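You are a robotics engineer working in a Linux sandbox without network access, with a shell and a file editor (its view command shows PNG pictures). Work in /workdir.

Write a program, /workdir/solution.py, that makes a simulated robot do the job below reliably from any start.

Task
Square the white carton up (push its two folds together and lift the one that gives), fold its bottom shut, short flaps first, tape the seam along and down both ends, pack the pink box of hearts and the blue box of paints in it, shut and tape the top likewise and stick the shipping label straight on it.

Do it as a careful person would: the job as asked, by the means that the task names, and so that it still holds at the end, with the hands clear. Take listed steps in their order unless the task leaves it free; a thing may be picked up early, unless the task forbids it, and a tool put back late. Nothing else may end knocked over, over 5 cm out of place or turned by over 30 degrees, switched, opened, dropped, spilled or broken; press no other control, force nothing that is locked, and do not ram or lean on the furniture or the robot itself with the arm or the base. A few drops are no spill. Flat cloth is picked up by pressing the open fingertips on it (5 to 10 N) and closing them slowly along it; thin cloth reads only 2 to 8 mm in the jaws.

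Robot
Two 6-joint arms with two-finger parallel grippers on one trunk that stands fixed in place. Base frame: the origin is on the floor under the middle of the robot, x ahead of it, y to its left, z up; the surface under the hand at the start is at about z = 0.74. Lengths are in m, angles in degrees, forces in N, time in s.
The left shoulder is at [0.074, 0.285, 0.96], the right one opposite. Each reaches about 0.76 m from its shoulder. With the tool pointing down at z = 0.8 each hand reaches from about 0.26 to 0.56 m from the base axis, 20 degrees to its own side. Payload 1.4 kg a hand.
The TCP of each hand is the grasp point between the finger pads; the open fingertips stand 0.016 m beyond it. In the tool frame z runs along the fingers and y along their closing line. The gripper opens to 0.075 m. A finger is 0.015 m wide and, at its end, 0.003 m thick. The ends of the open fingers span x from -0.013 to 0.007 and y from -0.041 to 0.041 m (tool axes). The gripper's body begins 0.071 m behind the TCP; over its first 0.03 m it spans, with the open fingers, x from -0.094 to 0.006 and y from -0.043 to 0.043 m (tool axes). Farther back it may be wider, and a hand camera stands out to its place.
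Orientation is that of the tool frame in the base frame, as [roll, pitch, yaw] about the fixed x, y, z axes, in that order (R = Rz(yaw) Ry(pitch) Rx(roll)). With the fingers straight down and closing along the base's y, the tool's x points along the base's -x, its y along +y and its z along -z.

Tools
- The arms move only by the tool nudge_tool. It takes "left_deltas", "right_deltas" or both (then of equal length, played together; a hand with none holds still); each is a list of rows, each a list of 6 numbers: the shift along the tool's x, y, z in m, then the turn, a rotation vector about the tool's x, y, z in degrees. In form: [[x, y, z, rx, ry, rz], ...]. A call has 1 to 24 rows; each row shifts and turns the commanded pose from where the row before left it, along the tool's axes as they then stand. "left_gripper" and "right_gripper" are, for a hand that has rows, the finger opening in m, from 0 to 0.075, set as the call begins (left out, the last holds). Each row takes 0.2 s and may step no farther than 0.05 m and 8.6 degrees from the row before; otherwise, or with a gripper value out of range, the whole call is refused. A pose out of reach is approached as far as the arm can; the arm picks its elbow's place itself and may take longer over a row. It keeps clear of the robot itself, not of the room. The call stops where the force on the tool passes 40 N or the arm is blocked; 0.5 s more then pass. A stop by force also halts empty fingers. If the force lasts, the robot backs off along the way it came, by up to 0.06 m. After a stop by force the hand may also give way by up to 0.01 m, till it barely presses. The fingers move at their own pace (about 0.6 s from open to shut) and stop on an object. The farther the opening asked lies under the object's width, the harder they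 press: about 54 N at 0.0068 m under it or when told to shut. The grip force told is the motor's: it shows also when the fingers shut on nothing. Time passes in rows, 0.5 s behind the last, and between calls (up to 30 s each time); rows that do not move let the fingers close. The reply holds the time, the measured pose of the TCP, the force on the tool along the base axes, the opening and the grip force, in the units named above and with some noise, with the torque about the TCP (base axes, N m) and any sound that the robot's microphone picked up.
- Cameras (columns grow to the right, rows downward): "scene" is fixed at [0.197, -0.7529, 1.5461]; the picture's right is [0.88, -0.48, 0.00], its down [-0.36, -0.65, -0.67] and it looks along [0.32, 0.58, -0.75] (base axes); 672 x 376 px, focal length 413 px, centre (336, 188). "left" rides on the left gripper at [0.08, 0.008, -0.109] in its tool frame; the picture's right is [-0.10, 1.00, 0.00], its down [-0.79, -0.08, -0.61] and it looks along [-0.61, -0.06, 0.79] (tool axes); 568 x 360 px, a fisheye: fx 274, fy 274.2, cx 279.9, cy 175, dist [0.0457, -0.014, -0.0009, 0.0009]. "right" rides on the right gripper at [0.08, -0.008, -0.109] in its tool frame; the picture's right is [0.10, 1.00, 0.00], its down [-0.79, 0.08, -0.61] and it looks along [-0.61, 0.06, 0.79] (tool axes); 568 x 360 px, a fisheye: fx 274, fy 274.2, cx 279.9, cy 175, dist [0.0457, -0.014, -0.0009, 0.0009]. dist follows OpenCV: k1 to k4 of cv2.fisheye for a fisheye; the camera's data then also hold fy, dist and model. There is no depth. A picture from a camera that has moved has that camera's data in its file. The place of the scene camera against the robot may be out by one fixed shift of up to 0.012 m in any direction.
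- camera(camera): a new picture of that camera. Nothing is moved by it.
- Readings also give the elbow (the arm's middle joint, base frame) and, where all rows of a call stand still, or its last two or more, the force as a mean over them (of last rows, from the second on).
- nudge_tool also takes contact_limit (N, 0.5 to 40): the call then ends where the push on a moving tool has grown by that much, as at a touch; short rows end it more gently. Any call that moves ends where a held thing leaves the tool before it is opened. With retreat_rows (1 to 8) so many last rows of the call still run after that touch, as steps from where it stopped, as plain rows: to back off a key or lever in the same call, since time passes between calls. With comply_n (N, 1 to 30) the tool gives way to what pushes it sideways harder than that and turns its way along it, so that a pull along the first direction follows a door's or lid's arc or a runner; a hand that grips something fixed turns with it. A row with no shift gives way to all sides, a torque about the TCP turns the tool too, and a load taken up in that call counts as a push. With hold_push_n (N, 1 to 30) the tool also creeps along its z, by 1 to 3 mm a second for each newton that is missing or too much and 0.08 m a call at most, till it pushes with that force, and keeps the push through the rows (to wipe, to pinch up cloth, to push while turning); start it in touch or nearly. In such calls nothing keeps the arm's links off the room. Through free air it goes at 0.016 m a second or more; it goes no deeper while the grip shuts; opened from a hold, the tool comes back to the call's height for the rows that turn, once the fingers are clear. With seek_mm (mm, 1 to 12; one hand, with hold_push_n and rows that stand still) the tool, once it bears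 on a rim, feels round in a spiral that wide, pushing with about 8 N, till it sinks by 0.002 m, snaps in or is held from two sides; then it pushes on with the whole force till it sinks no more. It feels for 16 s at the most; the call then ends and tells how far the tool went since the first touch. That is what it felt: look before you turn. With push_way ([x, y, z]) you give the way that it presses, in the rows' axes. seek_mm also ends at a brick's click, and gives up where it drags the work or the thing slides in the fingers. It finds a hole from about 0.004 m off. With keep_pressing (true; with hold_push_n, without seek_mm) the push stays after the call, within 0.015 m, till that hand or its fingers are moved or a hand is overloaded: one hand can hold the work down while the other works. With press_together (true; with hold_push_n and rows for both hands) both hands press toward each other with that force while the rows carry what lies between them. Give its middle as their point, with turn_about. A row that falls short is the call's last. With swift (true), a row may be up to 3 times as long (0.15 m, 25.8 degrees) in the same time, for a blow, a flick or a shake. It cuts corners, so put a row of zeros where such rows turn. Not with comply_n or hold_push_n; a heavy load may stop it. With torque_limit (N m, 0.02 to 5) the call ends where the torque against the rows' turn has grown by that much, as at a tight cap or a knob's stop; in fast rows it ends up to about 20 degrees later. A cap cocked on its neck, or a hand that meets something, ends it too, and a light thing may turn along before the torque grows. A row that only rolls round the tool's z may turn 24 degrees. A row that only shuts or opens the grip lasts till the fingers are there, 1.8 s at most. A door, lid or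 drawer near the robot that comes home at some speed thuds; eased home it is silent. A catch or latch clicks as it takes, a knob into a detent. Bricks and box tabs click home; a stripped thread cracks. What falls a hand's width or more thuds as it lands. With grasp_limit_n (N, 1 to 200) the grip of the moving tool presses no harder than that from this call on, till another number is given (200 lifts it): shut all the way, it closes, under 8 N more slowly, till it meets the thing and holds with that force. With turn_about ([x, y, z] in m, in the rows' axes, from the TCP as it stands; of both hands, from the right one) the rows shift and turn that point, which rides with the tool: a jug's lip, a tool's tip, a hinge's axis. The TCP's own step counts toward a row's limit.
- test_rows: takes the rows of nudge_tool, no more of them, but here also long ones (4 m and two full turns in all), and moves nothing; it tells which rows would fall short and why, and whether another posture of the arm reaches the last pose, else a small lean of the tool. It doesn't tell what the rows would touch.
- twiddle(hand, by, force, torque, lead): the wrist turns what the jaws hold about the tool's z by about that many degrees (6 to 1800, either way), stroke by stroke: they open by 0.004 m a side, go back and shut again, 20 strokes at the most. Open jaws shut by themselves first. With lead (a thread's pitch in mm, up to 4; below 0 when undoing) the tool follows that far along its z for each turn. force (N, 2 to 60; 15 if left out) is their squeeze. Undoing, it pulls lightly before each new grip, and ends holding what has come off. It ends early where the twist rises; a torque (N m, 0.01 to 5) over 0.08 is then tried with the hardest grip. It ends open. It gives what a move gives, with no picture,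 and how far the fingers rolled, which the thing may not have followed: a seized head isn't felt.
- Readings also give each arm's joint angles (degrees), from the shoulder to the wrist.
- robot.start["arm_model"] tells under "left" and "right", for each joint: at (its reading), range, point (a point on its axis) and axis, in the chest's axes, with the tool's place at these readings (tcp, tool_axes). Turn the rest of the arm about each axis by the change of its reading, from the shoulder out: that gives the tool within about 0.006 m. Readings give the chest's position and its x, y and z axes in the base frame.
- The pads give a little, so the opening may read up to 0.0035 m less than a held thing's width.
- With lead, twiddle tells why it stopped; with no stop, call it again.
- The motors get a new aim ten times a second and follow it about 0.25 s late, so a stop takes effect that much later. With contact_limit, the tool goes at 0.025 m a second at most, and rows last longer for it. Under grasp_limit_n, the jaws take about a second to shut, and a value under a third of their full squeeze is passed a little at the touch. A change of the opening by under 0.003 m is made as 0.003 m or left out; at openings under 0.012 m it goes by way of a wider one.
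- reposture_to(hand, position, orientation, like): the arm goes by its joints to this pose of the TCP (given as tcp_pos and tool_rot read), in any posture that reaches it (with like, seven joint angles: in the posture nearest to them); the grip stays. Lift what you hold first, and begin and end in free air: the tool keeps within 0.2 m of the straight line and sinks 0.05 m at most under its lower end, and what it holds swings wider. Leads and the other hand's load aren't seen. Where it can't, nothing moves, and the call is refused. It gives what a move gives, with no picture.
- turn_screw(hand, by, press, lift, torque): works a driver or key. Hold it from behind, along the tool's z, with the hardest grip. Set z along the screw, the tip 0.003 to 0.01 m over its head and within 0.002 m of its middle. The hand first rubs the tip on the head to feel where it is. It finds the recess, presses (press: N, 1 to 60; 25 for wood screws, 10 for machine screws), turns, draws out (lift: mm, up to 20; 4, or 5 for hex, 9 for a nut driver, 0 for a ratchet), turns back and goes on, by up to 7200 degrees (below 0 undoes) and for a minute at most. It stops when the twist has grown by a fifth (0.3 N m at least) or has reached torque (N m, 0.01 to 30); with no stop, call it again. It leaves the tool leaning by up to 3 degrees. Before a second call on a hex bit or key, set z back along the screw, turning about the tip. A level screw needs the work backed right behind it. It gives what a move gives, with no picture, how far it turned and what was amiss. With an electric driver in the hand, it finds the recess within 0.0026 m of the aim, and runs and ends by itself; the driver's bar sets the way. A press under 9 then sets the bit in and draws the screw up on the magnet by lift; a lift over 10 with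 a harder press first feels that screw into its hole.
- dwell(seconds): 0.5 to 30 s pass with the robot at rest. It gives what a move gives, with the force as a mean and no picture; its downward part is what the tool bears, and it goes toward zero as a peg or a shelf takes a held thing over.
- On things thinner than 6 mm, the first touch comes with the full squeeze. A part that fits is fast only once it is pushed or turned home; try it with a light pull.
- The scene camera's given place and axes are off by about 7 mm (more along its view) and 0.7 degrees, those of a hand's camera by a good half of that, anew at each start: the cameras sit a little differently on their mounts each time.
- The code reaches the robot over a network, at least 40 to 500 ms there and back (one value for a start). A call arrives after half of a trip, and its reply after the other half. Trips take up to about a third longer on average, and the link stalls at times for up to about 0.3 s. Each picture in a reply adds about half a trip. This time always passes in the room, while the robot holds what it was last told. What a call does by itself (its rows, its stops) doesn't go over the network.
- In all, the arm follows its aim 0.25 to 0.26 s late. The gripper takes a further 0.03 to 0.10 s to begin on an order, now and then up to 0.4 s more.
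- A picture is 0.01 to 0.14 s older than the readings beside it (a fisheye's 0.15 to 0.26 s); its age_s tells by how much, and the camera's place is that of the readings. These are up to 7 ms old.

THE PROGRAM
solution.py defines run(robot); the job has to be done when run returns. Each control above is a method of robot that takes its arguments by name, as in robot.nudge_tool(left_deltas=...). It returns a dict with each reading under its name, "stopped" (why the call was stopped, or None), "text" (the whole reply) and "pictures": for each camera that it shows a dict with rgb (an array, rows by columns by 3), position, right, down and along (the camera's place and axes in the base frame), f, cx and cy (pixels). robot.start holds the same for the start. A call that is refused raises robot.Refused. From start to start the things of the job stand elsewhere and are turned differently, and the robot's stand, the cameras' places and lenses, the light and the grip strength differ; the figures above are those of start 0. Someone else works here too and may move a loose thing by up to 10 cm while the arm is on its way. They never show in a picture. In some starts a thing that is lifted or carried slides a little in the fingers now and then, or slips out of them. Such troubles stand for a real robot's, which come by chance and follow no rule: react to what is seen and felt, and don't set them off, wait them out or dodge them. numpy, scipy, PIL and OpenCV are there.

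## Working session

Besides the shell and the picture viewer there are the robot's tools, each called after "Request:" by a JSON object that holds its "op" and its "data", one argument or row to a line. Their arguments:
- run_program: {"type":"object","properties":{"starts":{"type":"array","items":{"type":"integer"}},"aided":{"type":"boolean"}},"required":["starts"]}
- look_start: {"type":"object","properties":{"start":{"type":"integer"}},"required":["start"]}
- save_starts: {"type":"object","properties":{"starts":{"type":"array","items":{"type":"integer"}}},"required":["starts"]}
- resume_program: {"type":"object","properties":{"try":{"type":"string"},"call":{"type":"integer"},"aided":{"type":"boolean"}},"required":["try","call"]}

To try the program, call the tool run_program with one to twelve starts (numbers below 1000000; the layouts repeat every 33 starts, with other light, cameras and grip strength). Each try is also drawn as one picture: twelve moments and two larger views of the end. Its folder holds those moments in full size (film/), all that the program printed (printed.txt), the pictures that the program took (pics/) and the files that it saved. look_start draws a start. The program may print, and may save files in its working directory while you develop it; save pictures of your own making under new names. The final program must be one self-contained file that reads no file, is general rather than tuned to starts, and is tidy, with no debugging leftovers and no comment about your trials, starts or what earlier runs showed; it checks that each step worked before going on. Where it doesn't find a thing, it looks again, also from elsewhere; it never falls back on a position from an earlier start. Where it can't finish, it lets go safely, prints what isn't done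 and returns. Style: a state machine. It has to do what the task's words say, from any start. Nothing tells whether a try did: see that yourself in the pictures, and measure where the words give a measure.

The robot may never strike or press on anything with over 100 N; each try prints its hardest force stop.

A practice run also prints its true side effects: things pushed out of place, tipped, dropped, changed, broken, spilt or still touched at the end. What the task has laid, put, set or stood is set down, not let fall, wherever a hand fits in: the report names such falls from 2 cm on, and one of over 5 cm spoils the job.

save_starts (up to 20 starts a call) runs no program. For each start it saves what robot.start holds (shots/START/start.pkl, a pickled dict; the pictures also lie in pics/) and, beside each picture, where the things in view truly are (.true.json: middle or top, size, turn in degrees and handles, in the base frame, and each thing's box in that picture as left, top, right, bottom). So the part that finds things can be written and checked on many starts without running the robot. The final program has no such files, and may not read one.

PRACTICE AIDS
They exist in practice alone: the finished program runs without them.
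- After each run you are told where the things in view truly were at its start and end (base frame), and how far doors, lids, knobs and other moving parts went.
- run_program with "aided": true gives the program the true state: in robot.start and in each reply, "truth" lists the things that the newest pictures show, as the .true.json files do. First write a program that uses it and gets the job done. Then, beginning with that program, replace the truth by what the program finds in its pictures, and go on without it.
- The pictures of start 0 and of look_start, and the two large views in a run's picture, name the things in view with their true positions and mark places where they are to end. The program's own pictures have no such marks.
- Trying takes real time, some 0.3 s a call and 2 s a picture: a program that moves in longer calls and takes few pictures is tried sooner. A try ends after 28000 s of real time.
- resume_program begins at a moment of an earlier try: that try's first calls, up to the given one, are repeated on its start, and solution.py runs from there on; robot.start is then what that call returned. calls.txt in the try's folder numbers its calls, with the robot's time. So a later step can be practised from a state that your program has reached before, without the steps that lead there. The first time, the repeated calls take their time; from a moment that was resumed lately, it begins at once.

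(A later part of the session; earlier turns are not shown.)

```bash
cd /workdir && cat src/j_closing.py src/z_job.py
```

```text
# ---------------------------------------------------------------- folding and taping

def on_flaps(carton, up, press=0.0, roll=0.0, tilt=45):
    """The left fingertips on both long flaps."""
    return Aim(carton.at(-0.024, 0, up), tool(carton.state[2], tilt, roll), force=-press * Z)


def press_flaps(rig, carton):
    """The left fingertips, which straddle both long flaps, press them shut."""
    for up, press, gap in ((0.02, 6, 0.06), (0.008, 9, 0.044)):
        rig.move(left=on_flaps(carton, up, press), jaws={'left': gap}, gain=0)
    rig.move(left=on_flaps(carton, 0.005).pushing(-14 * Z, Z), gain=0, times=2)
    if rig.left.point()[2] > carton.rim[2] + 0.02:
        raise Setback('the long flaps do not go down')


class Folding:
    """Folds the upper flaps in. The walls give more easily than the flaps, so a hand always steadies them."""

    def __init__(self, scene):
        self.scene, self.rig = scene, scene.rig
        self.left, self.right = self.rig.left, self.rig.right

    @staticmethod
    def pad(R, way, gap):
        """The tip of the finger whose pad faces along a way."""
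        return TIP - np.sign(way @ R[:, 1]) * gap / 2 * Y

    def push_flap(self, arm, hinge, way, R):
        """Folds a short flap with a finger's pad, while the other hand bears against the push."""
        at, other = self.pad(R, way, 0.06), self.rig.other(arm)
        hold = other.aim

        def both(angle):
            push = 4.5 * min(1, 0.3 + angle / 30) * (cos(angle) * way - sin(angle) * Z)
            return {arm.name: Aim(hinge + 0.05 * (sin(angle) * way + cos(angle) * Z), R, at, push),
                    other.name: hold.pushing(hold.force - 3 * np.clip(min(angle / 15, 1.2 * cos(angle)), 0, 1) * way)}

        self.rig.move(**{arm.name: Aim(hinge - 0.02 * way + 0.052 * Z, R, at)}, jaws={arm.name: 0.06})
        for angles in np.array_split(np.linspace(0, 112, 13), 3):
            self.rig.move(**in_step(*map(both, angles)), gain=0.3)
        end = arm.here(at)
        self.rig.move(**{arm.name: [end.by(0.02 * Z), replace(end, p=at_height(end.p, hinge[2] + 0.06))],
                         other.name: hold}, free=True)

    @staticmethod
    def end_hinges(carton):
        """The hinges of the short flaps, each with the way the hand is turned there."""
        forward = tool(carton.state[2] + 90, 20)
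        return [(carton.at(side * (HALF_LENGTH - CARD / 2), 0, -0.004), R)
                for side, R in ((-1, turn(carton.v, -22) @ forward), (1, forward @ turn(Y, -8)))]

    def hover(self, carton):
        (left_hinge, left_R), (right_hinge, right_R) = self.end_hinges(carton)
        self.rig.travel(Aim(left_hinge + 0.095 * Z - 0.02 * carton.u, left_R, self.pad(left_R, carton.u, 0.06)),
                        Aim(right_hinge + 0.095 * Z, right_R), jaws=dict.fromkeys(SIDES, 0.06))

    def short_flaps(self, carton):
        rig, u = self.rig, carton.u
        (left_hinge, left_R), (right_hinge, right_R) = self.end_hinges(carton)
        pinch = Aim(right_hinge + 0.035 * Z, right_R)
        self.hover(carton)
        rig.move(right=pinch, times=2)
        rig.grip(right=0)
        rig.move(right=pinch.pushing(-3 * Z), gain=0)
        self.push_flap(self.left, left_hinge, u, left_R)
        stop = Aim(left_hinge - 0.004 * u - 0.015 * Z, left_R)
        rig.move(left=[stop.by(0.065 * Z - 0.036 * u), stop.by(-0.021 * u)], jaws={'left': 0}, free=True)
        rig.move(left=stop)
        rig.move(right=pinch.by(0.01 * Z), gain=0, jaws={'right': 0.06}, still=4)
        self.push_flap(self.right, right_hinge, -u, right_R)
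        rig.move([stop.by(0.005 * Z - 0.026 * u), stop.by(0.075 * Z - 0.046 * u)], pinch.by(0.055 * Z + 0.04 * u),
                 free=True)

    @staticmethod
    def straddle(carton, name, roll, gap, inset=0.014, up=0.0, press=0.0):
        """Jaws round the end of a long flap, the inner finger on the short flap. Rolling them folds the long one."""
        side, tilt = SIDES[name], 68
        roll = max(roll, 15) if name == 'right' else roll
        level = tool(azimuth(side * carton.u) + 0.15 * roll * (name == 'left'), tilt)
        at = vec(0.007, -np.sign(side * carton.v @ level[:, 1]) * gap / 2, 0.016 - 0.035 / sin(tilt))
        return Aim(carton.at(-side * LENGTH / 2, side * (0.071 - inset), up - 0.002 + 0.008 * sin(roll)),
                   level @ turn(Z, roll), at, -press * Z, Z if press > 3 else None)

    def long_flaps(self, carton):
        """Folds both long flaps over the short ones and presses them right down, so that they stay nearly shut."""
        rig, left, right = self.rig, partial(self.straddle, carton, 'left'), partial(self.straddle, carton, 'right')
        hold = partial(on_flaps, carton)

        def both(*arguments, **options):
            return left(*arguments, **options), right(*arguments, **options)

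        above = both(0, 0.05, 0.025, 0.045)
        rig.travel(*(aim.back(0.075) for aim in above), jaws=dict.fromkeys(SIDES, 0.05))
        rig.move(*(aim.back(0.06) for aim in above))
        rig.move(*above)
        rig.move(*both(0, 0.05, 0.025, press=3), gain=0.3)
        rig.move(*both(0, 0.05, 0.025, press=7), gain=0.5)
        rig.move(*both(0, 0.022, press=7), jaws=dict.fromkeys(SIDES, 0.022), gain=0.5)
        for roll in (20, 40, 58, 76):
            rig.move(*both(roll, 0.022, press=7), gain=0.4)
        self.left.trim = np.zeros(6)
        rig.move(left=left(45, 0.03, press=4), jaws={'left': 0.03}, gain=0.3)
        rig.move(left=left(10, 0.05, 0.03, 0.005), jaws={'left': 0.05}, gain=0.3)
        rig.move(left=Aim(carton.at(-0.06, 0.04, 0.056), tool(carton.state[2], 60, -16)), jaws={'left': OPEN}, free=True)
        for aim in (hold(0.054, 0, -16, 55), hold(0.04, 2, -6, 50), hold(0.028, 4)):
            rig.move(left=aim, gain=0.5)
        self.right.trim = np.zeros(6)
        rig.move(right=right(76, 0.034).pushing(-2 * Z, Z), jaws={'right': 0.034}, gain=0)
        rig.move(right=right(76, 0.034, up=0.003).back(0.06), free=True)
        self.left.trim *= 0.5
        press_flaps(rig, carton)
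        rig.move(left=hold(0.03), jaws={'left': OPEN}, free=True)
        rig.move(left=hold(0.08), free=True)


@dataclass
class TapingPose:
    """How the arms pass each other: the carton's y, the grip's slant, the gun's last pitch, the left hand's hold."""
    y: float
    slant: float
    pitch: float
    hold_at: tuple
    hold_turn: tuple


TAPING = {'bottom up': TapingPose(-0.065, 9, 80, (0.024, -0.026), (71, 36, -33)),
          'upright': TapingPose(-0.095, -1, 78, (0.015, -0.045), (46, 25, -37))}
ROLLER_RADIUS, TAPE_DOWN = 0.013, 0.058
LEAST_TAPE = vec(0.034, 0.18, 0.034)


class Taping:
    """Runs the gun's roller up the right wall, along the seam and down the left wall of the shut carton."""

    def __init__(self, scene):
        self.scene, self.rig, self.carton = scene, scene.rig, scene.carton
        self.left, self.right, self.pose = self.rig.left, self.rig.right, TAPING[self.carton.stance]
        self.grip = gun_grasp(ZERO, self.pose.slant, True).R
        self.wall = HALF_LENGTH + ROLLER_RADIUS

    def roller(self, along, up, pitch, push=(0, 0), soft=None):
        """The roller's middle by the carton's rim. The gun points down, pitched toward the right."""
        u = self.carton.u
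        gun = frame(-self.carton.v, sin(pitch) * u - cos(pitch) * Z)
        return Aim(self.carton.at(along, 0, up), gun @ self.grip, GUN_ROLLER @ self.grip, push[0] * u + push[1] * Z, soft)

    def roll(self, *arguments, gain=0.5, **options):
        """Moves the roller; tells where it has got to, along the seam and above the rim."""
        self.rig.move(right=self.roller(*arguments, **options), gain=gain)
        return np.array([self.carton.u, Z]) @ (self.right.point(self.right.aim.at) - self.carton.rim)

    def hold_flaps(self):
        rig, hold = self.rig, partial(on_flaps, self.carton)
        rig.travel(hold(0.09), self.roller(0.2, 0.03, -15), jaws={'left': OPEN})
        rig.move(left=hold(0.066), times=2)
        rig.move(left=hold(0.03, 3), gain=0.2)
        press_flaps(rig, self.carton)

    def up_right_wall(self):
        u = self.carton.u
        for along in (self.wall + 0.02, self.wall + 0.02, self.wall + 0.007):
            self.roll(along, -TAPE_DOWN, -15, gain=0.7)
        self.roll(self.wall, -TAPE_DOWN, -15, (-4, 0), gain=0.3)
        for up in (-0.035, -0.014):
            along, _ = self.roll(self.wall, up, -15, (-4, 0), u)
        self.roll(along, -0.012, -15, (-1.5, 0))
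        if not any(self.roll(along, 0.018, -15, (0, 1), gain=0.7)[1] > 0.014 for _ in range(4)):
            raise Setback('the roller does not get over the rim')
        self.roll(along - 0.02, 0.018, -15, (-1, 0))
        self.roll(along - 0.025, 0.015, -15, (0, -10), gain=0.3)
        self.roll(0.06, 0.015, -12, (-1.5, -10), Z)

    def along_seam(self):
        here = self.left.here()
        self.rig.move(left=[here.by(0.02 * Z), here.by(0.04 * Z - 0.15 * self.carton.u)], free=True)
        self.rig.travel(left=pose_aim((0.34, 0.45, 0.98, 25, 40, 0)), jaws={'left': 0.04})
        for along, pitch in ((0.03, -5), (-0.005, 5), (-0.035, 20), (-0.06, 40), (-0.078, 60), (-0.086, self.pose.pitch)):
            self.roll(along, 0.015, pitch, (-1.5, -10 if pitch < 50 else -7), Z)

    def down_left_wall(self):
        rig, pose, u = self.rig, self.pose, self.carton.u
        hold = Aim(self.carton.at(*pose.hold_at), tool(self.carton.state[2] + pose.hold_turn[0], *pose.hold_turn[1:]))
        rig.travel(left=hold.by(0.03 * Z))
        rig.move(left=hold.pushing(-6 * Z), gain=0.3)
        rig.move(left=hold.pushing(-14 * Z, Z), gain=0.3)
        top = (self.right.point(self.right.aim.at) - self.carton.rim)[2]
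        for goal in np.arange(-0.094, -0.14, -0.006):
            along, up = self.roll(goal, top, pose.pitch, (-1, -5), gain=0)
            if up < top - 0.005:
                break
        if not any(self.roll(min(along, -self.wall), -0.006, pose.pitch, (0, -2))[1] < 0 for _ in range(4)):
            raise Setback('the roller does not get over the rim')
        for goal in (-0.008, -0.02, -0.035, -0.05, -TAPE_DOWN):
            along, up = self.roll(-self.wall, goal, pose.pitch, (4.5, -1.5), u, gain=0.4)
        if up > -0.04:
            raise Setback('the roller does not get down the wall')
        self.roll(along, -TAPE_DOWN, pose.pitch, gain=0.3)
        rig.move(left=hold.by(0.03 * Z), free=True)
        rig.travel(left=pose_aim((0.34, 0.45, 0.98, 25, 40, 0)))
        return along

    def cut(self, along):
        """Pitches the blade against the tape, then takes the gun away."""
        self.rig.heard = ''
        self.rig.move(right=[self.roller(along - 0.004, -TAPE_DOWN, pitch) for pitch in (60, 45, 30)], free=True)
        for out, up in ((0.02, -0.05), (0.02, 0.06), (0.05, 0.11)):
            if up < 0.1 or 'snap' not in self.rig.heard:
                self.rig.move(right=self.roller(along - out, up, 26), free=True)
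        if 'snap' not in self.rig.heard:
            raise Setback('the tape is not cut')

    def lay(self):
        self.hold_flaps()
        self.up_right_wall()
        self.along_seam()
        self.cut(self.down_left_wall())


# ---------------------------------------------------------------- the job

AFTER_SETBACK = {'tape': 'check_tape'}


class Job:
    """The state machine. Each state is a method that does a step, checks it and names the next state."""

    def __init__(self, robot):
        self.rig = Rig(robot)
        self.left, self.right = self.rig.left, self.rig.right
        self.scene = Scene(self.rig)
        self.boxes, self.gun = Boxes(self.scene, 'left'), Gun(self.scene, 'right')
        self.handling, self.folding = Handling(self.scene), Folding(self.scene)
        self.gun_home = self.failed = None

    def survey(self):
        self.scene.survey()
        self.gun_home = self.scene.places['gun']
        return 'clear_work_place'

    def work_place(self):
        return Block(vec(self.handling.sheet_goal()[0], -0.05, TABLE), vec(0.3, 0.63, 1))

    def clear_work_place(self):
        keep_out = self.work_place()
        in_the_way = [name for name in BOXES
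                      if keep_out.distance(posed(outline(BOXES[name][0]), self.scene.places[name])).min() < -0.012]
        if not in_the_way:
            return 'place_sheet'
        self.rig.travel(right=rest('right'))
        self.boxes.shift(max(in_the_way, key=lambda name: self.scene.places[name][1]), keep_out)
        return 'clear_work_place'

    def place_sheet(self):
        goal = self.handling.sheet_goal()
        off = self.scene.places['sheet'] - goal
        if -0.03 < off[0] < 0.01 and abs(off[1]) < 0.025 and abs(wrap(off[2])) < 6:
            return 'open_sheet'
        self.handling.slide_sheet(goal)
        return 'place_sheet'

    def open_sheet(self):
        self.look_at_tube(self.handling.lift_fold(22))
        return 'square_up'

    def look_at_tube(self, expected):
        return self.scene.measure(expected, (0.008, 0.012, 3, 10, 0.1, 0.1, 0.1, 0.1), [self.right])

    def square_up(self):
        if 76 < self.scene.carton.state[3] < 104:
            return 'stand_up'
        self.look_at_tube(self.handling.over_bend(self.scene.carton))
        return 'square_up'

    def look_at_carton(self, expected, flap_doubt=4, views=None):
        return self.scene.measure(expected, (0.012, 0.012, 5, 8, *[flap_doubt] * 4), [self.left, self.right], views)

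    def stand_up(self):
        self.scene.note_carton(self.handling.stand_up(self.scene.carton))
        return 'place_carton'

    def look_from_above(self):
        self.folding.hover(self.scene.carton)
        return self.look_at_carton(self.scene.carton)

    def place_carton(self):
        carton = self.look_from_above()
        goal = self.handling.closing_place(carton.stance)
        off = carton.state[:3] - goal
        if abs(off[0]) < 0.015 and abs(off[1]) < 0.012 and abs(off[2]) < 3.5:
            return 'fold_short_flaps'
        self.scene.note_carton(self.handling.shift(carton, goal))
        return 'place_carton'

    def fold_short_flaps(self):
        carton = self.scene.carton
        self.folding.short_flaps(carton)
        carton = self.look_at_carton(replace(carton, state=np.r_[carton.state[:4], 60, 60, carton.flaps[2:]]), 10)
        if carton.flaps[:2].min() < 40:
            raise Setback('a short flap has not stayed folded')
        return 'fold_long_flaps'

    def fold_long_flaps(self):
        carton = self.scene.carton
        self.folding.long_flaps(carton)
        carton = self.look_at_carton(replace(carton, state=np.r_[carton.state[:4], 88, 88, 48, 48]), 6)
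        if carton.flaps[2:].min() < 35:
            raise Setback('a long flap has not stayed folded')
        self.rig.travel(left=rest('left'))
        return 'take_gun'

    def take_gun(self):
        if not self.gun.lies_handy():
            self.gun.turn_round()
            return 'take_gun'
        self.gun.take(TAPING[self.scene.carton.stance].slant)
        return 'tape'

    def tape(self):
        Taping(self.scene).lay()
        self.gun.put_down()
        return 'check_tape'

    def check_tape(self):
        views, carton = self.scene.views_of_ends(), self.scene.carton
        carton = self.look_at_carton(replace(carton, state=np.r_[carton.state[:4], np.full(4, 90)]), 2, views)
        lengths = tape_lengths(carton, views)
        print(f'{carton.stance}: tape on the right wall, the seam and the left wall:', lengths.round(3))
        if (lengths < LEAST_TAPE).any():
            return 'take_gun'
        return 'centre_carton' if carton.stance == 'bottom up' else 'label'

    def centre_carton(self):
        carton, goal = self.scene.carton, self.handling.turning_place()
        if abs(carton.state[1] - goal[1]) < 0.02 and abs(carton.state[2] - goal[2]) < 6:
            return 'turn_over'
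        self.look_at_carton(self.handling.shift(carton, goal))
        return 'centre_carton'

    def turn_over(self):
        self.scene.note_carton(self.handling.turn_over(self.scene.carton))
        self.look_from_above()
        return 'pack'

    def pack(self):
        if len(self.scene.packed) == len(PACKING_ORDER):
            return 'place_carton'
        name = PACKING_ORDER[len(self.scene.packed)]
        self.rig.travel(right=rest('right'))
        self.boxes.pack(name)
        self.scene.packed.append(name)
        return 'pack'

    def label(self):
        return 'put_gun_back'

    def put_gun_back(self):
        self.gun.put_back(self.gun_home)
        return 'finish'

    def finish(self):
        self.rig.travel(rest('left'), rest('right'))

    def enter(self, state):
        return getattr(self, state)()

    def recover(self):
        """Takes the hands clear, looks where the loose things are now, and goes back to the step that failed."""
        for arm in self.rig.arms.values():
            self.rig.back_off(arm)
        for carrier in (self.boxes, self.gun):
            carrier.put_down()
        for name in self.scene.lost():
            self.scene.find(name, [self.left if name in BOXES else self.right])
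        return AFTER_SETBACK.get(self.failed, self.failed)

    def work(self, state='survey'):
        visits = Counter()
        while state and visits[state] < 6:
            visits[state] += 1
            try:
                state = self.enter(state)
            except Setback as setback:
                print(f'{state}: {setback}')
                if isinstance(setback, Slipped):
                    self.scene.places[setback.name] = setback.point * LEVEL
                self.failed, state = self.failed if state == 'recover' else state, 'recover'


def run(robot):
    Job(robot).work()
```

```bash
cd /workdir && cat src/a_geometry.py src/b_arms.py
```

```text
"""Square up, fold, tape, pack and label a carton with a two-armed robot.

The program is a state machine (class Job). Lengths are in m, angles in degrees, forces in N,
all in the robot's base frame unless a name says otherwise.
"""
from collections import Counter
from dataclasses import dataclass, field, replace
from functools import partial
from itertools import combinations, product

import cv2
import numpy as np
from scipy.spatial.transform import Rotation


class Setback(Exception):
    """A step did not give the result that it should."""


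# ---------------------------------------------------------------- geometry

X, Y, Z = np.eye(3)
ZERO = np.zeros(3)
LEVEL = X + Y
TABLE = 0.74


def vec(*values):
    return np.array(values, float)


def norm(v):
    return np.linalg.norm(v, axis=-1)


def unit(v):
    return v / np.maximum(norm(v), 1e-12)[..., None]


def sin(angle):
    return np.sin(np.radians(angle))


def cos(angle):
    return np.cos(np.radians(angle))


def wrap(angle, period=360):
    return (angle + period / 2) % period - period / 2


def heading(angle):
    return vec(cos(angle), sin(angle), 0)


def azimuth(v):
    return np.degrees(np.arctan2(v[1], v[0]))


def at_height(p, z):
    return vec(p[0], p[1], z)


def turn(axis, angle=1.0):
    """The rotation by the rotation vector axis * angle."""
    return Rotation.from_rotvec(axis * angle, degrees=True).as_matrix()


def turn_between(a, b):
    """The rotation vector from orientation a to b, in a's axes."""
    return Rotation.from_matrix(a.T @ b).as_rotvec(degrees=True)


def frame(z, x):
    z = unit(z)
    x = unit(x - z * (x @ z))
    return np.column_stack([x, np.cross(z, x), z])


def tool(bearing, tilt, roll=0.0):
    """A hand whose fingers point down, raised by tilt toward bearing and rolled about themselves."""
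    return turn(Z, bearing) @ turn(Y, 180 - tilt) @ turn(Z, roll)


@dataclass
class Block:
    """An upright box: its middle, its size and the bearing of its first side."""
    middle: np.ndarray
    size: np.ndarray
    bearing: float = 0.0

    def distance(self, points):
        local = np.abs((points - self.middle) @ turn(Z, self.bearing)) - self.size / 2
        return norm(np.maximum(local, 0)) + np.minimum(local.max(-1), 0)

    def corners(self):
        signs = np.array(list(product((-0.5, 0.5), repeat=3)))
        return self.middle + (signs * self.size) @ turn(Z, self.bearing).T


def cheapest(plans, failure):
    """The plan with the least cost, which is its first item, without that cost."""
    best = min(plans, key=lambda plan: plan[0], default=[np.inf])
    if not np.isfinite(best[0]):
        raise Setback(failure)
    return best[1:]


def beads(start, end, radius, count):
    """A row of spheres (x, y, z, radius)."""
    return np.c_[np.linspace(start, end, count), np.full(count, radius)]


def placed(spheres, p, R):
    """Spheres given in the frame (p, R), in the base frame; p and R may be stacks."""
    middles = spheres[..., :3] @ np.swapaxes(R, -1, -2) + p[..., None, :]
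    return np.concatenate([middles, np.broadcast_to(spheres[..., 3:], middles[..., :1].shape)], -1)


# ---------------------------------------------------------------- kinematics

SIDES = {'left': 1, 'right': -1}
LOWER = vec(-148, -88, 2, -88, 2, -118)
UPPER = vec(173, 118, 175, 88, 178, 118)
UPPER_ARM, FOREARM, ELBOW_STEP, WRIST_LINK = 0.264, 0.245, 0.06, 0.074
WRIST_TO_TCP = vec(0.044, 0, 0.1663)
TIP = vec(-0.003, 0, 0.016)
OPEN = 0.075
ROBOT_BODY = [Block(vec(-0.05, 0, 0.45), vec(0.4, 0.9, 0.8)), Block(vec(-0.045, 0, 1.3), vec(0.08, 0.08, 1))]


def shoulder(side):
    return vec(0.06, 0.3 * side, 0.96)


def linkage(side, q):
    """Joint points, joint axes, TCP and tool orientation for joint angles q (or a stack of them)."""
    q1, q2, q3, q4, q5, q6 = np.moveaxis(np.asarray(q, float)[..., None], -2, 0)
    out = cos(q1) * X - side * sin(q1) * Y
    across, up = np.cross(Z, out), np.broadcast_to(Z, out.shape)

    def pitched(angle):
        return cos(angle) * out - sin(angle) * up, sin(angle) * out + cos(angle) * up

    fore, fore_up = pitched(q2 + q3 - 90)
    link, link_up = pitched(q2 + q3 + q4 - 90)
    yaw, roll = side * (q5 - 90), -side * q6
    z, y = cos(yaw) * link + sin(yaw) * across, cos(yaw) * across - sin(yaw) * link
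    R = np.stack([sin(roll) * y - cos(roll) * link_up, cos(roll) * y + sin(roll) * link_up, z], -1)
    base = shoulder(side) + 0.02 * out
    elbow = base + UPPER_ARM * pitched(q2)[1]
    knuckle = elbow + FOREARM * fore + ELBOW_STEP * fore_up
    wrist = knuckle + WRIST_LINK * link
    points = np.stack([base - 0.02 * out, base, elbow, knuckle, wrist, wrist], -2)
    axes = np.stack([-side * up, across, across, across, side * link_up, -side * z], -2)
    return points, axes, wrist + R @ WRIST_TO_TCP, R


def forward(side, q):
    return linkage(side, q)[2:]


def inverse(side, p, R):
    """Joint angles for a TCP pose, and how many degrees they are inside their range (below 0: outside)."""
    wrist = p - R @ WRIST_TO_TCP - shoulder(side)
    bearing = azimuth(wrist)
    out, across = heading(bearing), heading(bearing + 90)
    x, y, z = R.T
    pitch = wrap(np.degrees(np.arctan2(-z[2], z @ out)) - 90) + 90
    yaw = np.degrees(np.arcsin(np.clip(z @ across, -1, 1)))
    roll = np.degrees(np.arctan2(x @ across, y @ across))
    ahead, above = wrist @ out - 0.02 - WRIST_LINK * cos(pitch), wrist[2] + WRIST_LINK * sin(pitch)
    span, fore = np.hypot(ahead, above), np.hypot(FOREARM, ELBOW_STEP)
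    bend = np.arccos(np.clip((span ** 2 - UPPER_ARM ** 2 - fore ** 2) / (2 * UPPER_ARM * fore), -1, 1))
    q2 = np.degrees(np.arctan2(ahead, above) - np.arctan2(fore * np.sin(bend), UPPER_ARM + fore * np.cos(bend)))
    q3 = np.degrees(bend + np.arctan2(ELBOW_STEP, FOREARM))
    q = vec(-side * bearing, q2, q3, pitch - q2 - q3 + 90, 90 + side * yaw, -side * roll)
    return q, min((q - LOWER).min(), (UPPER - q).min(), 500 * (UPPER_ARM + fore - span))


def jacobian(side, q, point):
    """Shift of a point on the hand and turn of the hand, for a radian of each joint."""
    points, axes = linkage(side, q)[:2]
    return np.vstack([np.cross(axes, point - points).T, axes.T])


def hand_spheres(gap):
    parts = [beads((-0.044, 0, -0.11), (-0.044, 0, -0.17), 0.036, 3),
             beads((-0.004, -0.036, -0.074), (-0.004, 0.036, -0.074), 0.015, 4),
             beads((0.01, 0, -0.125), (0.07, 0, -0.12), 0.008, 4), [(0.087, 0, -0.118, 0.02)]]
    for sign in (1, -1):
        y = sign * gap / 2
        parts += [beads((0, y + sign * 0.002, 0.010), (0, y + sign * 0.005, -0.026), 0.008, 5),
                  beads((-0.001, y + sign * 0.008, -0.041), (-0.001, y + sign * 0.012, -0.057), 0.013, 2),
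                  beads((-0.012, y + sign * 0.003, -0.002), (-0.065, y + sign * 0.008, -0.06), 0.008, 7),
                  beads((-0.016, y + sign * 0.007, -0.03), (-0.03, y + sign * 0.01, -0.056), 0.013, 3),
                  beads((-0.016, sign * 0.026, -0.09), (-0.076, sign * 0.026, -0.086), 0.021, 3)]
    return np.vstack(parts)


def arm_spheres(side, q, hand):
    """Spheres that cover an arm, with those of the hand given in the tool frame."""
    points, axes, p, R = linkage(side, q)
    _, base, elbow, knuckle, wrist, _ = np.moveaxis(points, -2, 0)
    back = side * axes[..., 4, :]
    links = [(base, elbow, 0.04, 6), (elbow, knuckle, 0.038, 7),
             (knuckle + 0.03 * back, wrist + 0.065 * back, 0.036, 3), (wrist, wrist, 0.036, 1)]
    parts = []
    for start, end, radius, count in links:
        middles = np.linspace(start, end, count, axis=-2)
        parts.append(np.concatenate([middles, np.full_like(middles[..., :1], radius)], -1))
    return np.concatenate(parts + [placed(hand, p, R)], -2)


def sphere_gap(a, b):
    """The least gap between two sets of spheres; either may be a stack."""
    square = ((a[..., :3] ** 2).sum(-1)[..., :, None] + (b[..., :3] ** 2).sum(-1)[..., None, :]
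              - 2 * a[..., :3] @ np.swapaxes(b[..., :3], -1, -2))
    return (np.sqrt(np.maximum(square, 0)) - a[..., :, None, 3] - b[..., None, :, 3]).min((-1, -2))


# ---------------------------------------------------------------- arms

STIFFNESS = np.radians([80, 80, 80, 10, 10, 10])  # N m a degree
FLEX = vec(0.04, 0.04, 0.04, 0.6, 0.6, 0.6)  # degrees a N m that the motors' readings miss
FRICTION = vec(0.3, 0.7, 1.0, 0.9, 0.55, 0.58)  # degrees
TRIM_LIMIT = vec(3, 4.5, 4, 14, 12, 12)
MOST_LEAD = 0.084  # a command much farther ahead of the tool counts as a blocked arm
HAND_WEIGHT, HAND_CENTRE = 9.5, vec(-0.04, 0, -0.11)
ARM_GUARD = 0.02
ELBOW_ROOM = 0.035
SIGHT = vec(-0.37, 0, 0.93)  # the middle of a hand camera's free view, in the tool frame


class Slipped(Setback):
    """What a hand carried has left it, above a known point."""

    def __init__(self, name, point):
        super().__init__(f'the {name} slipped out of the hand')
        self.name, self.point = name, point


@dataclass
class Aim:
    """The tool point `at` is to be at p, with the tool turned R, pushing with `force`.

    Along the direction `soft` the place is left to what the tool touches.
    """
    p: np.ndarray
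    R: np.ndarray
    at: np.ndarray = field(default_factory=TIP.copy)
    force: np.ndarray = field(default_factory=ZERO.copy)
    soft: np.ndarray = None

    @property
    def tcp(self):
        return self.p - self.R @ self.at

    def by(self, shift):
        return replace(self, p=self.p + shift)

    def back(self, distance):
        return self.by(-distance * self.R[:, 2])

    def pushing(self, force, soft=None):
        return replace(self, force=force, soft=soft)


@dataclass
class Load:
    """What a hand carries, in the tool frame."""
    name: str
    weight: float
    centre: np.ndarray
    spheres: np.ndarray


class Arm:
    """One arm: where it truly is, and which commands bring its soft joints to an aim."""

    def __init__(self, name, start):
        self.name, self.side = name, SIDES[name]
        self.offset, self.trim, self.sense = np.zeros((3, 6))
        self.base = ZERO, np.eye(3)
        self.friction = FRICTION.copy()
        self.load = self.aim = None
        self.adrift = False
        self.read(start)
        self.command, self.aim = self.reading, self.here()
        picture, (p, R) = start['pictures'][name], self.reading
        self.given_mount = R.T @ (picture['position'] - p), R.T @ camera_axes(picture)
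        self.mount = self.given_mount

    def read(self, reply):
        turned = Rotation.from_euler('xyz', reply[self.name + '_tool_rot'], degrees=True)
        self.reading = np.array(reply[self.name + '_tcp_pos']), turned.as_matrix()
        self.gap = reply[self.name + '_finger_gap']
        self.locate()

    def locate(self):
        self.q = self.true_angles(inverse(self.side, *self.reading)[0])
        self.p, self.R = self.pose(self.q)

    def pose(self, q):
        p, R = forward(self.side, q)
        return self.base[0] + p @ self.base[1].T, self.base[1] @ R

    def solve(self, aim):
        return inverse(self.side, (aim.tcp - self.base[0]) @ self.base[1], self.base[1].T @ aim.R)

    def true_angles(self, read):
        q = read + self.offset
        return q - FLEX * (self.hand_torque(q) + self.work_torque(q, self.aim))

    def torque(self, q, at, force):
        p, R = forward(self.side, q)
        return force @ jacobian(self.side, q, p + R @ at)[:3]

    def hand_torque(self, q):
        return self.torque(q, HAND_CENTRE, HAND_WEIGHT * Z)

    def work_torque(self, q, aim):
        carrying = self.torque(q, self.load.centre, self.load.weight * Z) if self.load else 0
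        return carrying + (self.torque(q, aim.at, aim.force) if aim else 0)

    def point(self, at=TIP):
        return self.p + self.R @ at

    def faces(self, point):
        return unit((point - self.point(self.mount[0])) @ self.R) @ SIGHT > cos(48)

    def leaning(self, p, lean, bearing=0):
        """Fingers down at p, their closing line across a bearing, leant away from the shoulder for reach."""
        return turn(np.cross(unit((p - shoulder(self.side)) * LEVEL), Z), lean) @ tool(bearing, 0)

    def eased(self, aim):
        """The aim leant away from the shoulder just as far as the arm's reach needs."""
        axis = np.cross(unit((aim.p - shoulder(self.side)) * LEVEL), Z)
        aims = [replace(aim, R=turn(axis, lean) @ aim.R) for lean in range(0, 45, 2)]
        return next((each for each in aims if self.margin(each) > 6), aims[-1])

    def here(self, at=TIP):
        return Aim(self.point(at), self.R, at)

    def posture(self, q):
        return Aim(*self.pose(q), ZERO)

    def angles(self, aim):
        return self.solve(aim)[0]

    def margin(self, *aims):
        """How many degrees the joints stay inside their range at these aims."""
        least = []
        for aim in aims:
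            q, margin = self.solve(aim)
            least.append(min(margin + 4, (q - self.offset - LOWER).min(), (UPPER + self.offset - q).min()))
        return min(least)

    def spheres(self, q=None, gap=None):
        hand = hand_spheres(self.gap if gap is None else gap)
        hand = np.vstack([hand, self.load.spheres]) if self.load else hand
        return placed(arm_spheres(self.side, self.q if q is None else q, hand), *self.base)

    def yielded(self, aim, lead=0.0):
        if aim.soft is None:
            return aim
        ahead = (self.point(aim.at) - aim.p) @ aim.soft + lead * np.sign(aim.force @ aim.soft)
        return aim.by(aim.soft * np.clip(ahead, -0.02, 0.02))

    def between(self, a, b, share, by_joints):
        if by_joints:
            p, R = self.pose(self.angles(a) * (1 - share) + self.angles(b) * share)
            p = p + R @ b.at
        else:
            p, R = (a.tcp + a.R @ b.at) * (1 - share) + b.p * share, a.R @ turn(turn_between(a.R, b.R), share)
        return Aim(p, R, b.at, a.force * (1 - share) + b.force * share)

    def commands(self, aims):
        """Joint commands for a way, with an allowance for sag and for friction."""
        resting, self.sense = self.q, np.zeros(6)
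        commands = [inverse(self.side, *self.command)[0]]
        for aim in aims:
            q, margin = self.solve(aim)
            if margin < -4:
                raise Setback(f'the {self.name} hand cannot reach {aim.p.round(2)}')
            moves = np.abs(q - resting) > 0.12
            self.sense, resting = np.where(moves, np.sign(q - resting), self.sense), np.where(moves, q, resting)
            work = self.work_torque(q, aim)
            lead = work / STIFFNESS + self.trim + self.friction * self.sense
            lead *= MOST_LEAD / max(norm(forward(self.side, q + lead)[0] - forward(self.side, q)[0]), MOST_LEAD)
            q = q - self.offset + FLEX * (work + self.hand_torque(q)) + lead
            commands.append(np.clip(q, LOWER + 1 + vec(0, 0, 15, 0, 0, 0), UPPER - 1))
        return commands


def stride(a, b, step, angle):
    """How many rows it takes from pose a to pose b."""
    return max(1, int(np.ceil(max(norm(b[0] - a[0]) / step, norm(turn_between(a[1], b[1])) / angle))))


class Rig:
    """Both arms and the cameras."""

    def __init__(self, robot):
        self.robot = robot
        self.arms = {name: Arm(name, robot.start) for name in SIDES}
        self.left, self.right = self.arms.values()
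        self.scene_pose = None
        self.obstacles = {'table': Block(vec(0.7, 0, TABLE - 0.1), vec(1.2, 3, 0.2))}
        self.heard = ''
        self.random = np.random.default_rng(0)

    def other(self, arm):
        return self.left if arm is self.right else self.right

    def call(self, control, **arguments):
        try:
            reply = getattr(self.robot, control)(**arguments)
        except self.robot.Refused as refusal:
            raise Setback(f'{control} was refused: {refusal}')
        for arm in self.arms.values():
            arm.read(reply)
        self.heard += ''.join(line for line in reply['text'].splitlines() if line.startswith('heard'))
        return reply

    def send(self, poses, jaws, **options):
        """Plays commanded poses as rows; tells why they were stopped, if they were."""
        for first in range(0, len(next(iter(poses.values()))), 24):
            arguments = {name + '_gripper': float(np.clip(gap, 0, OPEN)) for name, gap in jaws.items()}
            for name, way in poses.items():
                way = [self.arms[name].command] + way[first:first + 24]
                arguments[name + '_deltas'] = [[*map(float, R.T @ (p2 - p)), *map(float, turn_between(R, R2))]
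                                               for (p, R), (p2, R2) in zip(way, way[1:])]
            reply = self.call('nudge_tool', **arguments, **options)
            short = [arm for name, arm in self.arms.items() if f'{name} hand out of reach' in reply['text']]
            for name, way in poses.items():
                self.arms[name].command = way[first:first + 24][-1]
            for arm in self.arms.values() if reply['stopped'] else short:
                arm.command, arm.adrift = arm.reading, arm.adrift or not reply['stopped']
            if reply['stopped'] or short:
                return reply['stopped'] or 'a hand fell short of its way'
        return None

    def way_points(self, legs, step, angle, by_joints):
        """Aims at even steps along the legs, equally many for each hand."""
        points = {name: [] for name in legs}
        last = {name: self.arms[name].yielded(self.arms[name].aim) for name in legs}
        for k in range(max(map(len, legs.values()))):
            goal = {name: self.arms[name].yielded(way[min(k, len(way) - 1)], 0.002) for name, way in legs.items()}
            count = max(stride((last[name].tcp, last[name].R), (aim.tcp, aim.R), step, angle)
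                        for name, aim in goal.items())
            for name, aim in goal.items():
                points[name] += [self.arms[name].between(last[name], aim, (i + 1) / count, by_joints)
                                 for i in range(count)]
            last = goal
        return points

    def poses(self, points, still):
        commands = {name: self.arms[name].commands(aims) for name, aims in points.items()}
        poses = {name: [] for name in points}
        for k in range(len(next(iter(points.values())))):
            count = max(stride(forward(SIDES[name], way[k]), forward(SIDES[name], way[k + 1]), 0.044, 7.8)
                        for name, way in commands.items())
            count = max(count, *(int(np.abs(way[k + 1] - way[k]).max() / 10) + 1 for way in commands.values()))
            for name, way in commands.items():
                poses[name] += zip(*forward(SIDES[name], np.linspace(way[k], way[k + 1], count + 1)[1:]))
        return {name: way + way[-1:] * still for name, way in poses.items()}

    def move(self, left=None, right=None, times=1, gain=0.7, step=0.03, angle=6, still=2, free=False,
             by_joints=False, jaws=None, retries=2):
        """Takes each hand through its aims, then trims its commands by `gain` of what is missing.

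        A free move starts untrimmed. `times` repeats the last aim.
        """
        legs = {name: way if isinstance(way, list) else [way] for name, way in zip(SIDES, (left, right)) if way}
        arms = [self.arms[name] for name in legs]
        for _ in range(times):
            points = self.way_points(legs, step, angle, by_joints)
            before = {arm.name: arm.q for arm in arms}
            for arm in arms:
                arm.trim = arm.trim * (not free)
            poses = self.poses(points, still)
            for arm in arms:
                legs[arm.name] = legs[arm.name][-1:]
                arm.aim = legs[arm.name][0]
            stopped = self.send(poses, jaws or {})
            if stopped:
                return self.after_stop(stopped, retries, gain=gain, step=step, jaws=jaws)
            for arm in arms:
                missing = arm.angles(arm.yielded(arm.aim)) - arm.q
                if not free:
                    arm.trim = np.clip(arm.trim + gain * missing, -TRIM_LIMIT, TRIM_LIMIT)
                elif still >= 3 and not arm.load:
                    lag = np.clip(missing * arm.sense, -0.6, 0.6) * (np.abs(arm.q - before[arm.name]) > 1.5)
                    arm.friction = np.clip(arm.friction + 0.25 * lag, 0.4 * FRICTION, 1.8 * FRICTION)

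    def after_stop(self, reason, retries, **options):
        """A stop drops both hands' commands. Card that springs out of empty jaws is no reason to end a move."""
        goals = {name: arm.aim for name, arm in self.arms.items()}
        for arm in self.arms.values():
            arm.aim = arm.here(arm.aim.at)
        if 'held thing' in reason:
            for arm in self.arms.values():
                if arm.load and f'{arm.name} hand' in reason:
                    arm.load, lost = None, arm.load
                    raise Slipped(lost.name, arm.point(lost.centre))
            if retries:
                return self.move(**goals, **options, retries=retries - 1)
        for arm in self.arms.values():
            arm.trim = np.zeros(6)
        raise Setback(reason)

    def grip(self, limit=200, **gaps):
        stopped = self.send({name: [self.arms[name].command] for name in gaps}, gaps, grasp_limit_n=limit)
        if stopped:
            self.after_stop(stopped, 0)

    def back_off(self, arm):
        """Draws a hand back from whatever it may touch; empty jaws let go first."""
        arm.aim, arm.trim = arm.here(), np.zeros(6)
        if arm.adrift:
            self.anchor(arm)
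        if not arm.load and arm.gap < 0.02:
            self.move(**{arm.name: arm.aim}, jaws={arm.name: 0.025}, free=True, still=4)
        if self.clearance(arm, arm.q, self.other(arm).spheres()) < ELBOW_ROOM:
            ways = [arm.aim.back(back).by(up * Z) for back, up in product((0, 0.03, 0.06), (0.02, 0.04, 0.07))]
            ways = [aim for aim in ways if arm.margin(aim) > 2]
            if ways:
                room = self.clearance(arm, np.array([arm.angles(aim) for aim in ways]), self.other(arm).spheres())
                self.move(**{arm.name: ways[np.argmax(room)]}, free=True)

    def anchor(self, arm):
        """Makes the commanded pose known again after a row fell short."""
        p, R = arm.reading
        self.call('reposture_to', hand=arm.name, position=p.tolist(),
                  orientation=Rotation.from_matrix(R).as_euler('xyz', degrees=True).tolist())
        arm.command, arm.adrift, arm.aim = (p, R), False, arm.here()

    def clearance(self, arm, q, other, ignore=()):
        spheres = arm.spheres(q)
        gaps = [sphere_gap(spheres, other) - ARM_GUARD]
        lower = spheres[..., 6:, :]
        for block in ROBOT_BODY + [block for name, block in self.obstacles.items() if name not in ignore]:
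            gaps.append((block.distance(lower[..., :3]) - lower[..., 3]).min(-1))
        return np.min(gaps, 0)

    def route(self, arm, goal, other, ignore):
        """Postures that lead round the obstacles to the goal, and how far the way cuts into them."""
        def judge(vias):
            ends = np.broadcast_to([arm.q, goal], (len(vias), 2, 6))
            corners = np.concatenate([ends[:, :1], vias, ends[:, 1:]], 1)
            way = np.linspace(corners[:, :-1], corners[:, 1:], 8, endpoint=False, axis=2).reshape(len(vias), -1, 6)
            gaps, tcp = self.clearance(arm, way, other, ignore), forward(arm.side, way)[0]
            wanted = np.minimum(ELBOW_ROOM, (at_ends + 0.25 * norm(tcp[:, :, None] - end_points)).min(-1) - 0.004)
            lack = np.maximum(wanted - gaps, 0).max(1)
            return lack, lack * 100 + np.abs(np.diff(corners, axis=1)).max(2).sum(1) / 400

        at_ends = self.clearance(arm, np.array([arm.q, goal]), other, ignore)
        end_points = forward(arm.side, np.array([arm.q, goal]))[0]
        best, spread = np.linspace(arm.q, goal, 4)[1:3], np.full((2, 6), 22.0)
        lack = judge(best[None])[0][0]
        if lack == 0:
            return [], 0
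        for _ in range(7):
            noise = self.random.normal(size=(60, 2, 6)) + self.random.normal(size=(60, 1, 6))
            vias = np.clip(best + 0.7 * spread * noise, LOWER + vec(90, 45, 35, 10, 15, 10), UPPER - 10)
            vias[0] = best
            lacks, costs = judge(vias)
            elite = np.argsort(costs)[:8]
            best, lack, spread = vias[elite[0]], lacks[elite[0]], 0.5 * spread + 0.5 * vias[elite].std(0)
        return [arm.posture(q) for q in best], lack

    def travel(self, left=None, right=None, jaws=None, ignore=()):
        """Takes the hands through free air, round the known things and each other."""
        goals = {name: aim for name, aim in zip(SIDES, (left, right)) if aim}
        options = dict(free=True, by_joints=True, step=0.045, angle=8, still=3)
        for name in goals:
            if self.arms[name].adrift:
                self.anchor(self.arms[name])
        ends = {name: self.arms[name].angles(aim) for name, aim in goals.items()}
        if len(goals) == 2:
            ways = [np.linspace(arm.q, ends[name], 16) for name, arm in self.arms.items()]
            gaps = np.minimum(self.clearance(self.left, ways[0], self.right.spheres(ways[1]), ignore),
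                              self.clearance(self.right, ways[1], self.left.spheres(ways[0]), ignore))
            if gaps.min() >= min(ELBOW_ROOM, gaps[0], gaps[-1]) - 0.002:
                return self.move(**goals, jaws=jaws, **options)

        def blocked(name):
            arm = self.arms[name]
            return -sphere_gap(arm.spheres(ends[name]), self.other(arm).spheres())

        for name in sorted(goals, key=blocked):
            arm = self.arms[name]
            vias, lack = self.route(arm, ends[name], self.other(arm).spheres(), ignore)
            if lack > ELBOW_ROOM:
                raise Setback(f'the {name} hand has no free way')
            self.move(**{name: vias + [goals[name]]}, jaws={name: jaws[name]} if name in (jaws or {}) else None,
                      **options)

    def vantage(self, arm, point, views, way=None):
        """A free posture from which a hand's camera sees a point: along a way, or from another side than the views."""
        q = self.random.uniform(LOWER + vec(75, 50, 30, 12, 20, 12), UPPER - vec(100, 40, 35, 12, 20, 12), (40000, 6))
        p, R = arm.pose(q)
        sight = point - p - R @ arm.mount[0]
        ray = unit(sight)
        cost = (6 * norm(np.einsum('ni,nij->nj', ray, R) - SIGHT) + 8 * np.abs(norm(sight) - 0.34)
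                + 2 * (np.abs(ray[:, 2] + 0.72) if way is None else 2 * norm(ray - way)) + np.abs(q - arm.q).max(1) / 200)
        for view in views:
            cost += 0.8 * np.exp(-4 * norm(ray - unit(point - view.position)) ** 2)
        best = np.argsort(cost)[:300]
        room = self.clearance(arm, q[best], self.other(arm).spheres())
        return arm.posture(q[best[np.argmin(cost[best] + 100 * np.maximum(0.05 - room, 0))]])

    def look(self, camera):
        picture = self.robot.camera(camera=camera)['pictures'][camera]
        view = View(camera, picture, np.vstack([arm.spheres() for arm in self.arms.values()]))
        if camera in self.arms:
            arm = self.arms[camera]
            R = view.axes @ arm.given_mount[1].T
            view.read = inverse(arm.side, view.position - R @ arm.given_mount[0], R)[0]
        self.place(view)
        return view

    def place(self, view):
        """Gives a view its calibrated pose."""
        if view.camera in self.arms:
            arm = self.arms[view.camera]
            view.q = arm.true_angles(view.read)
            p, R = arm.pose(view.q)
            view.position, view.axes = p + R @ arm.mount[0], R @ arm.mount[1]
        elif self.scene_pose:
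            view.position, view.axes = self.scene_pose
```

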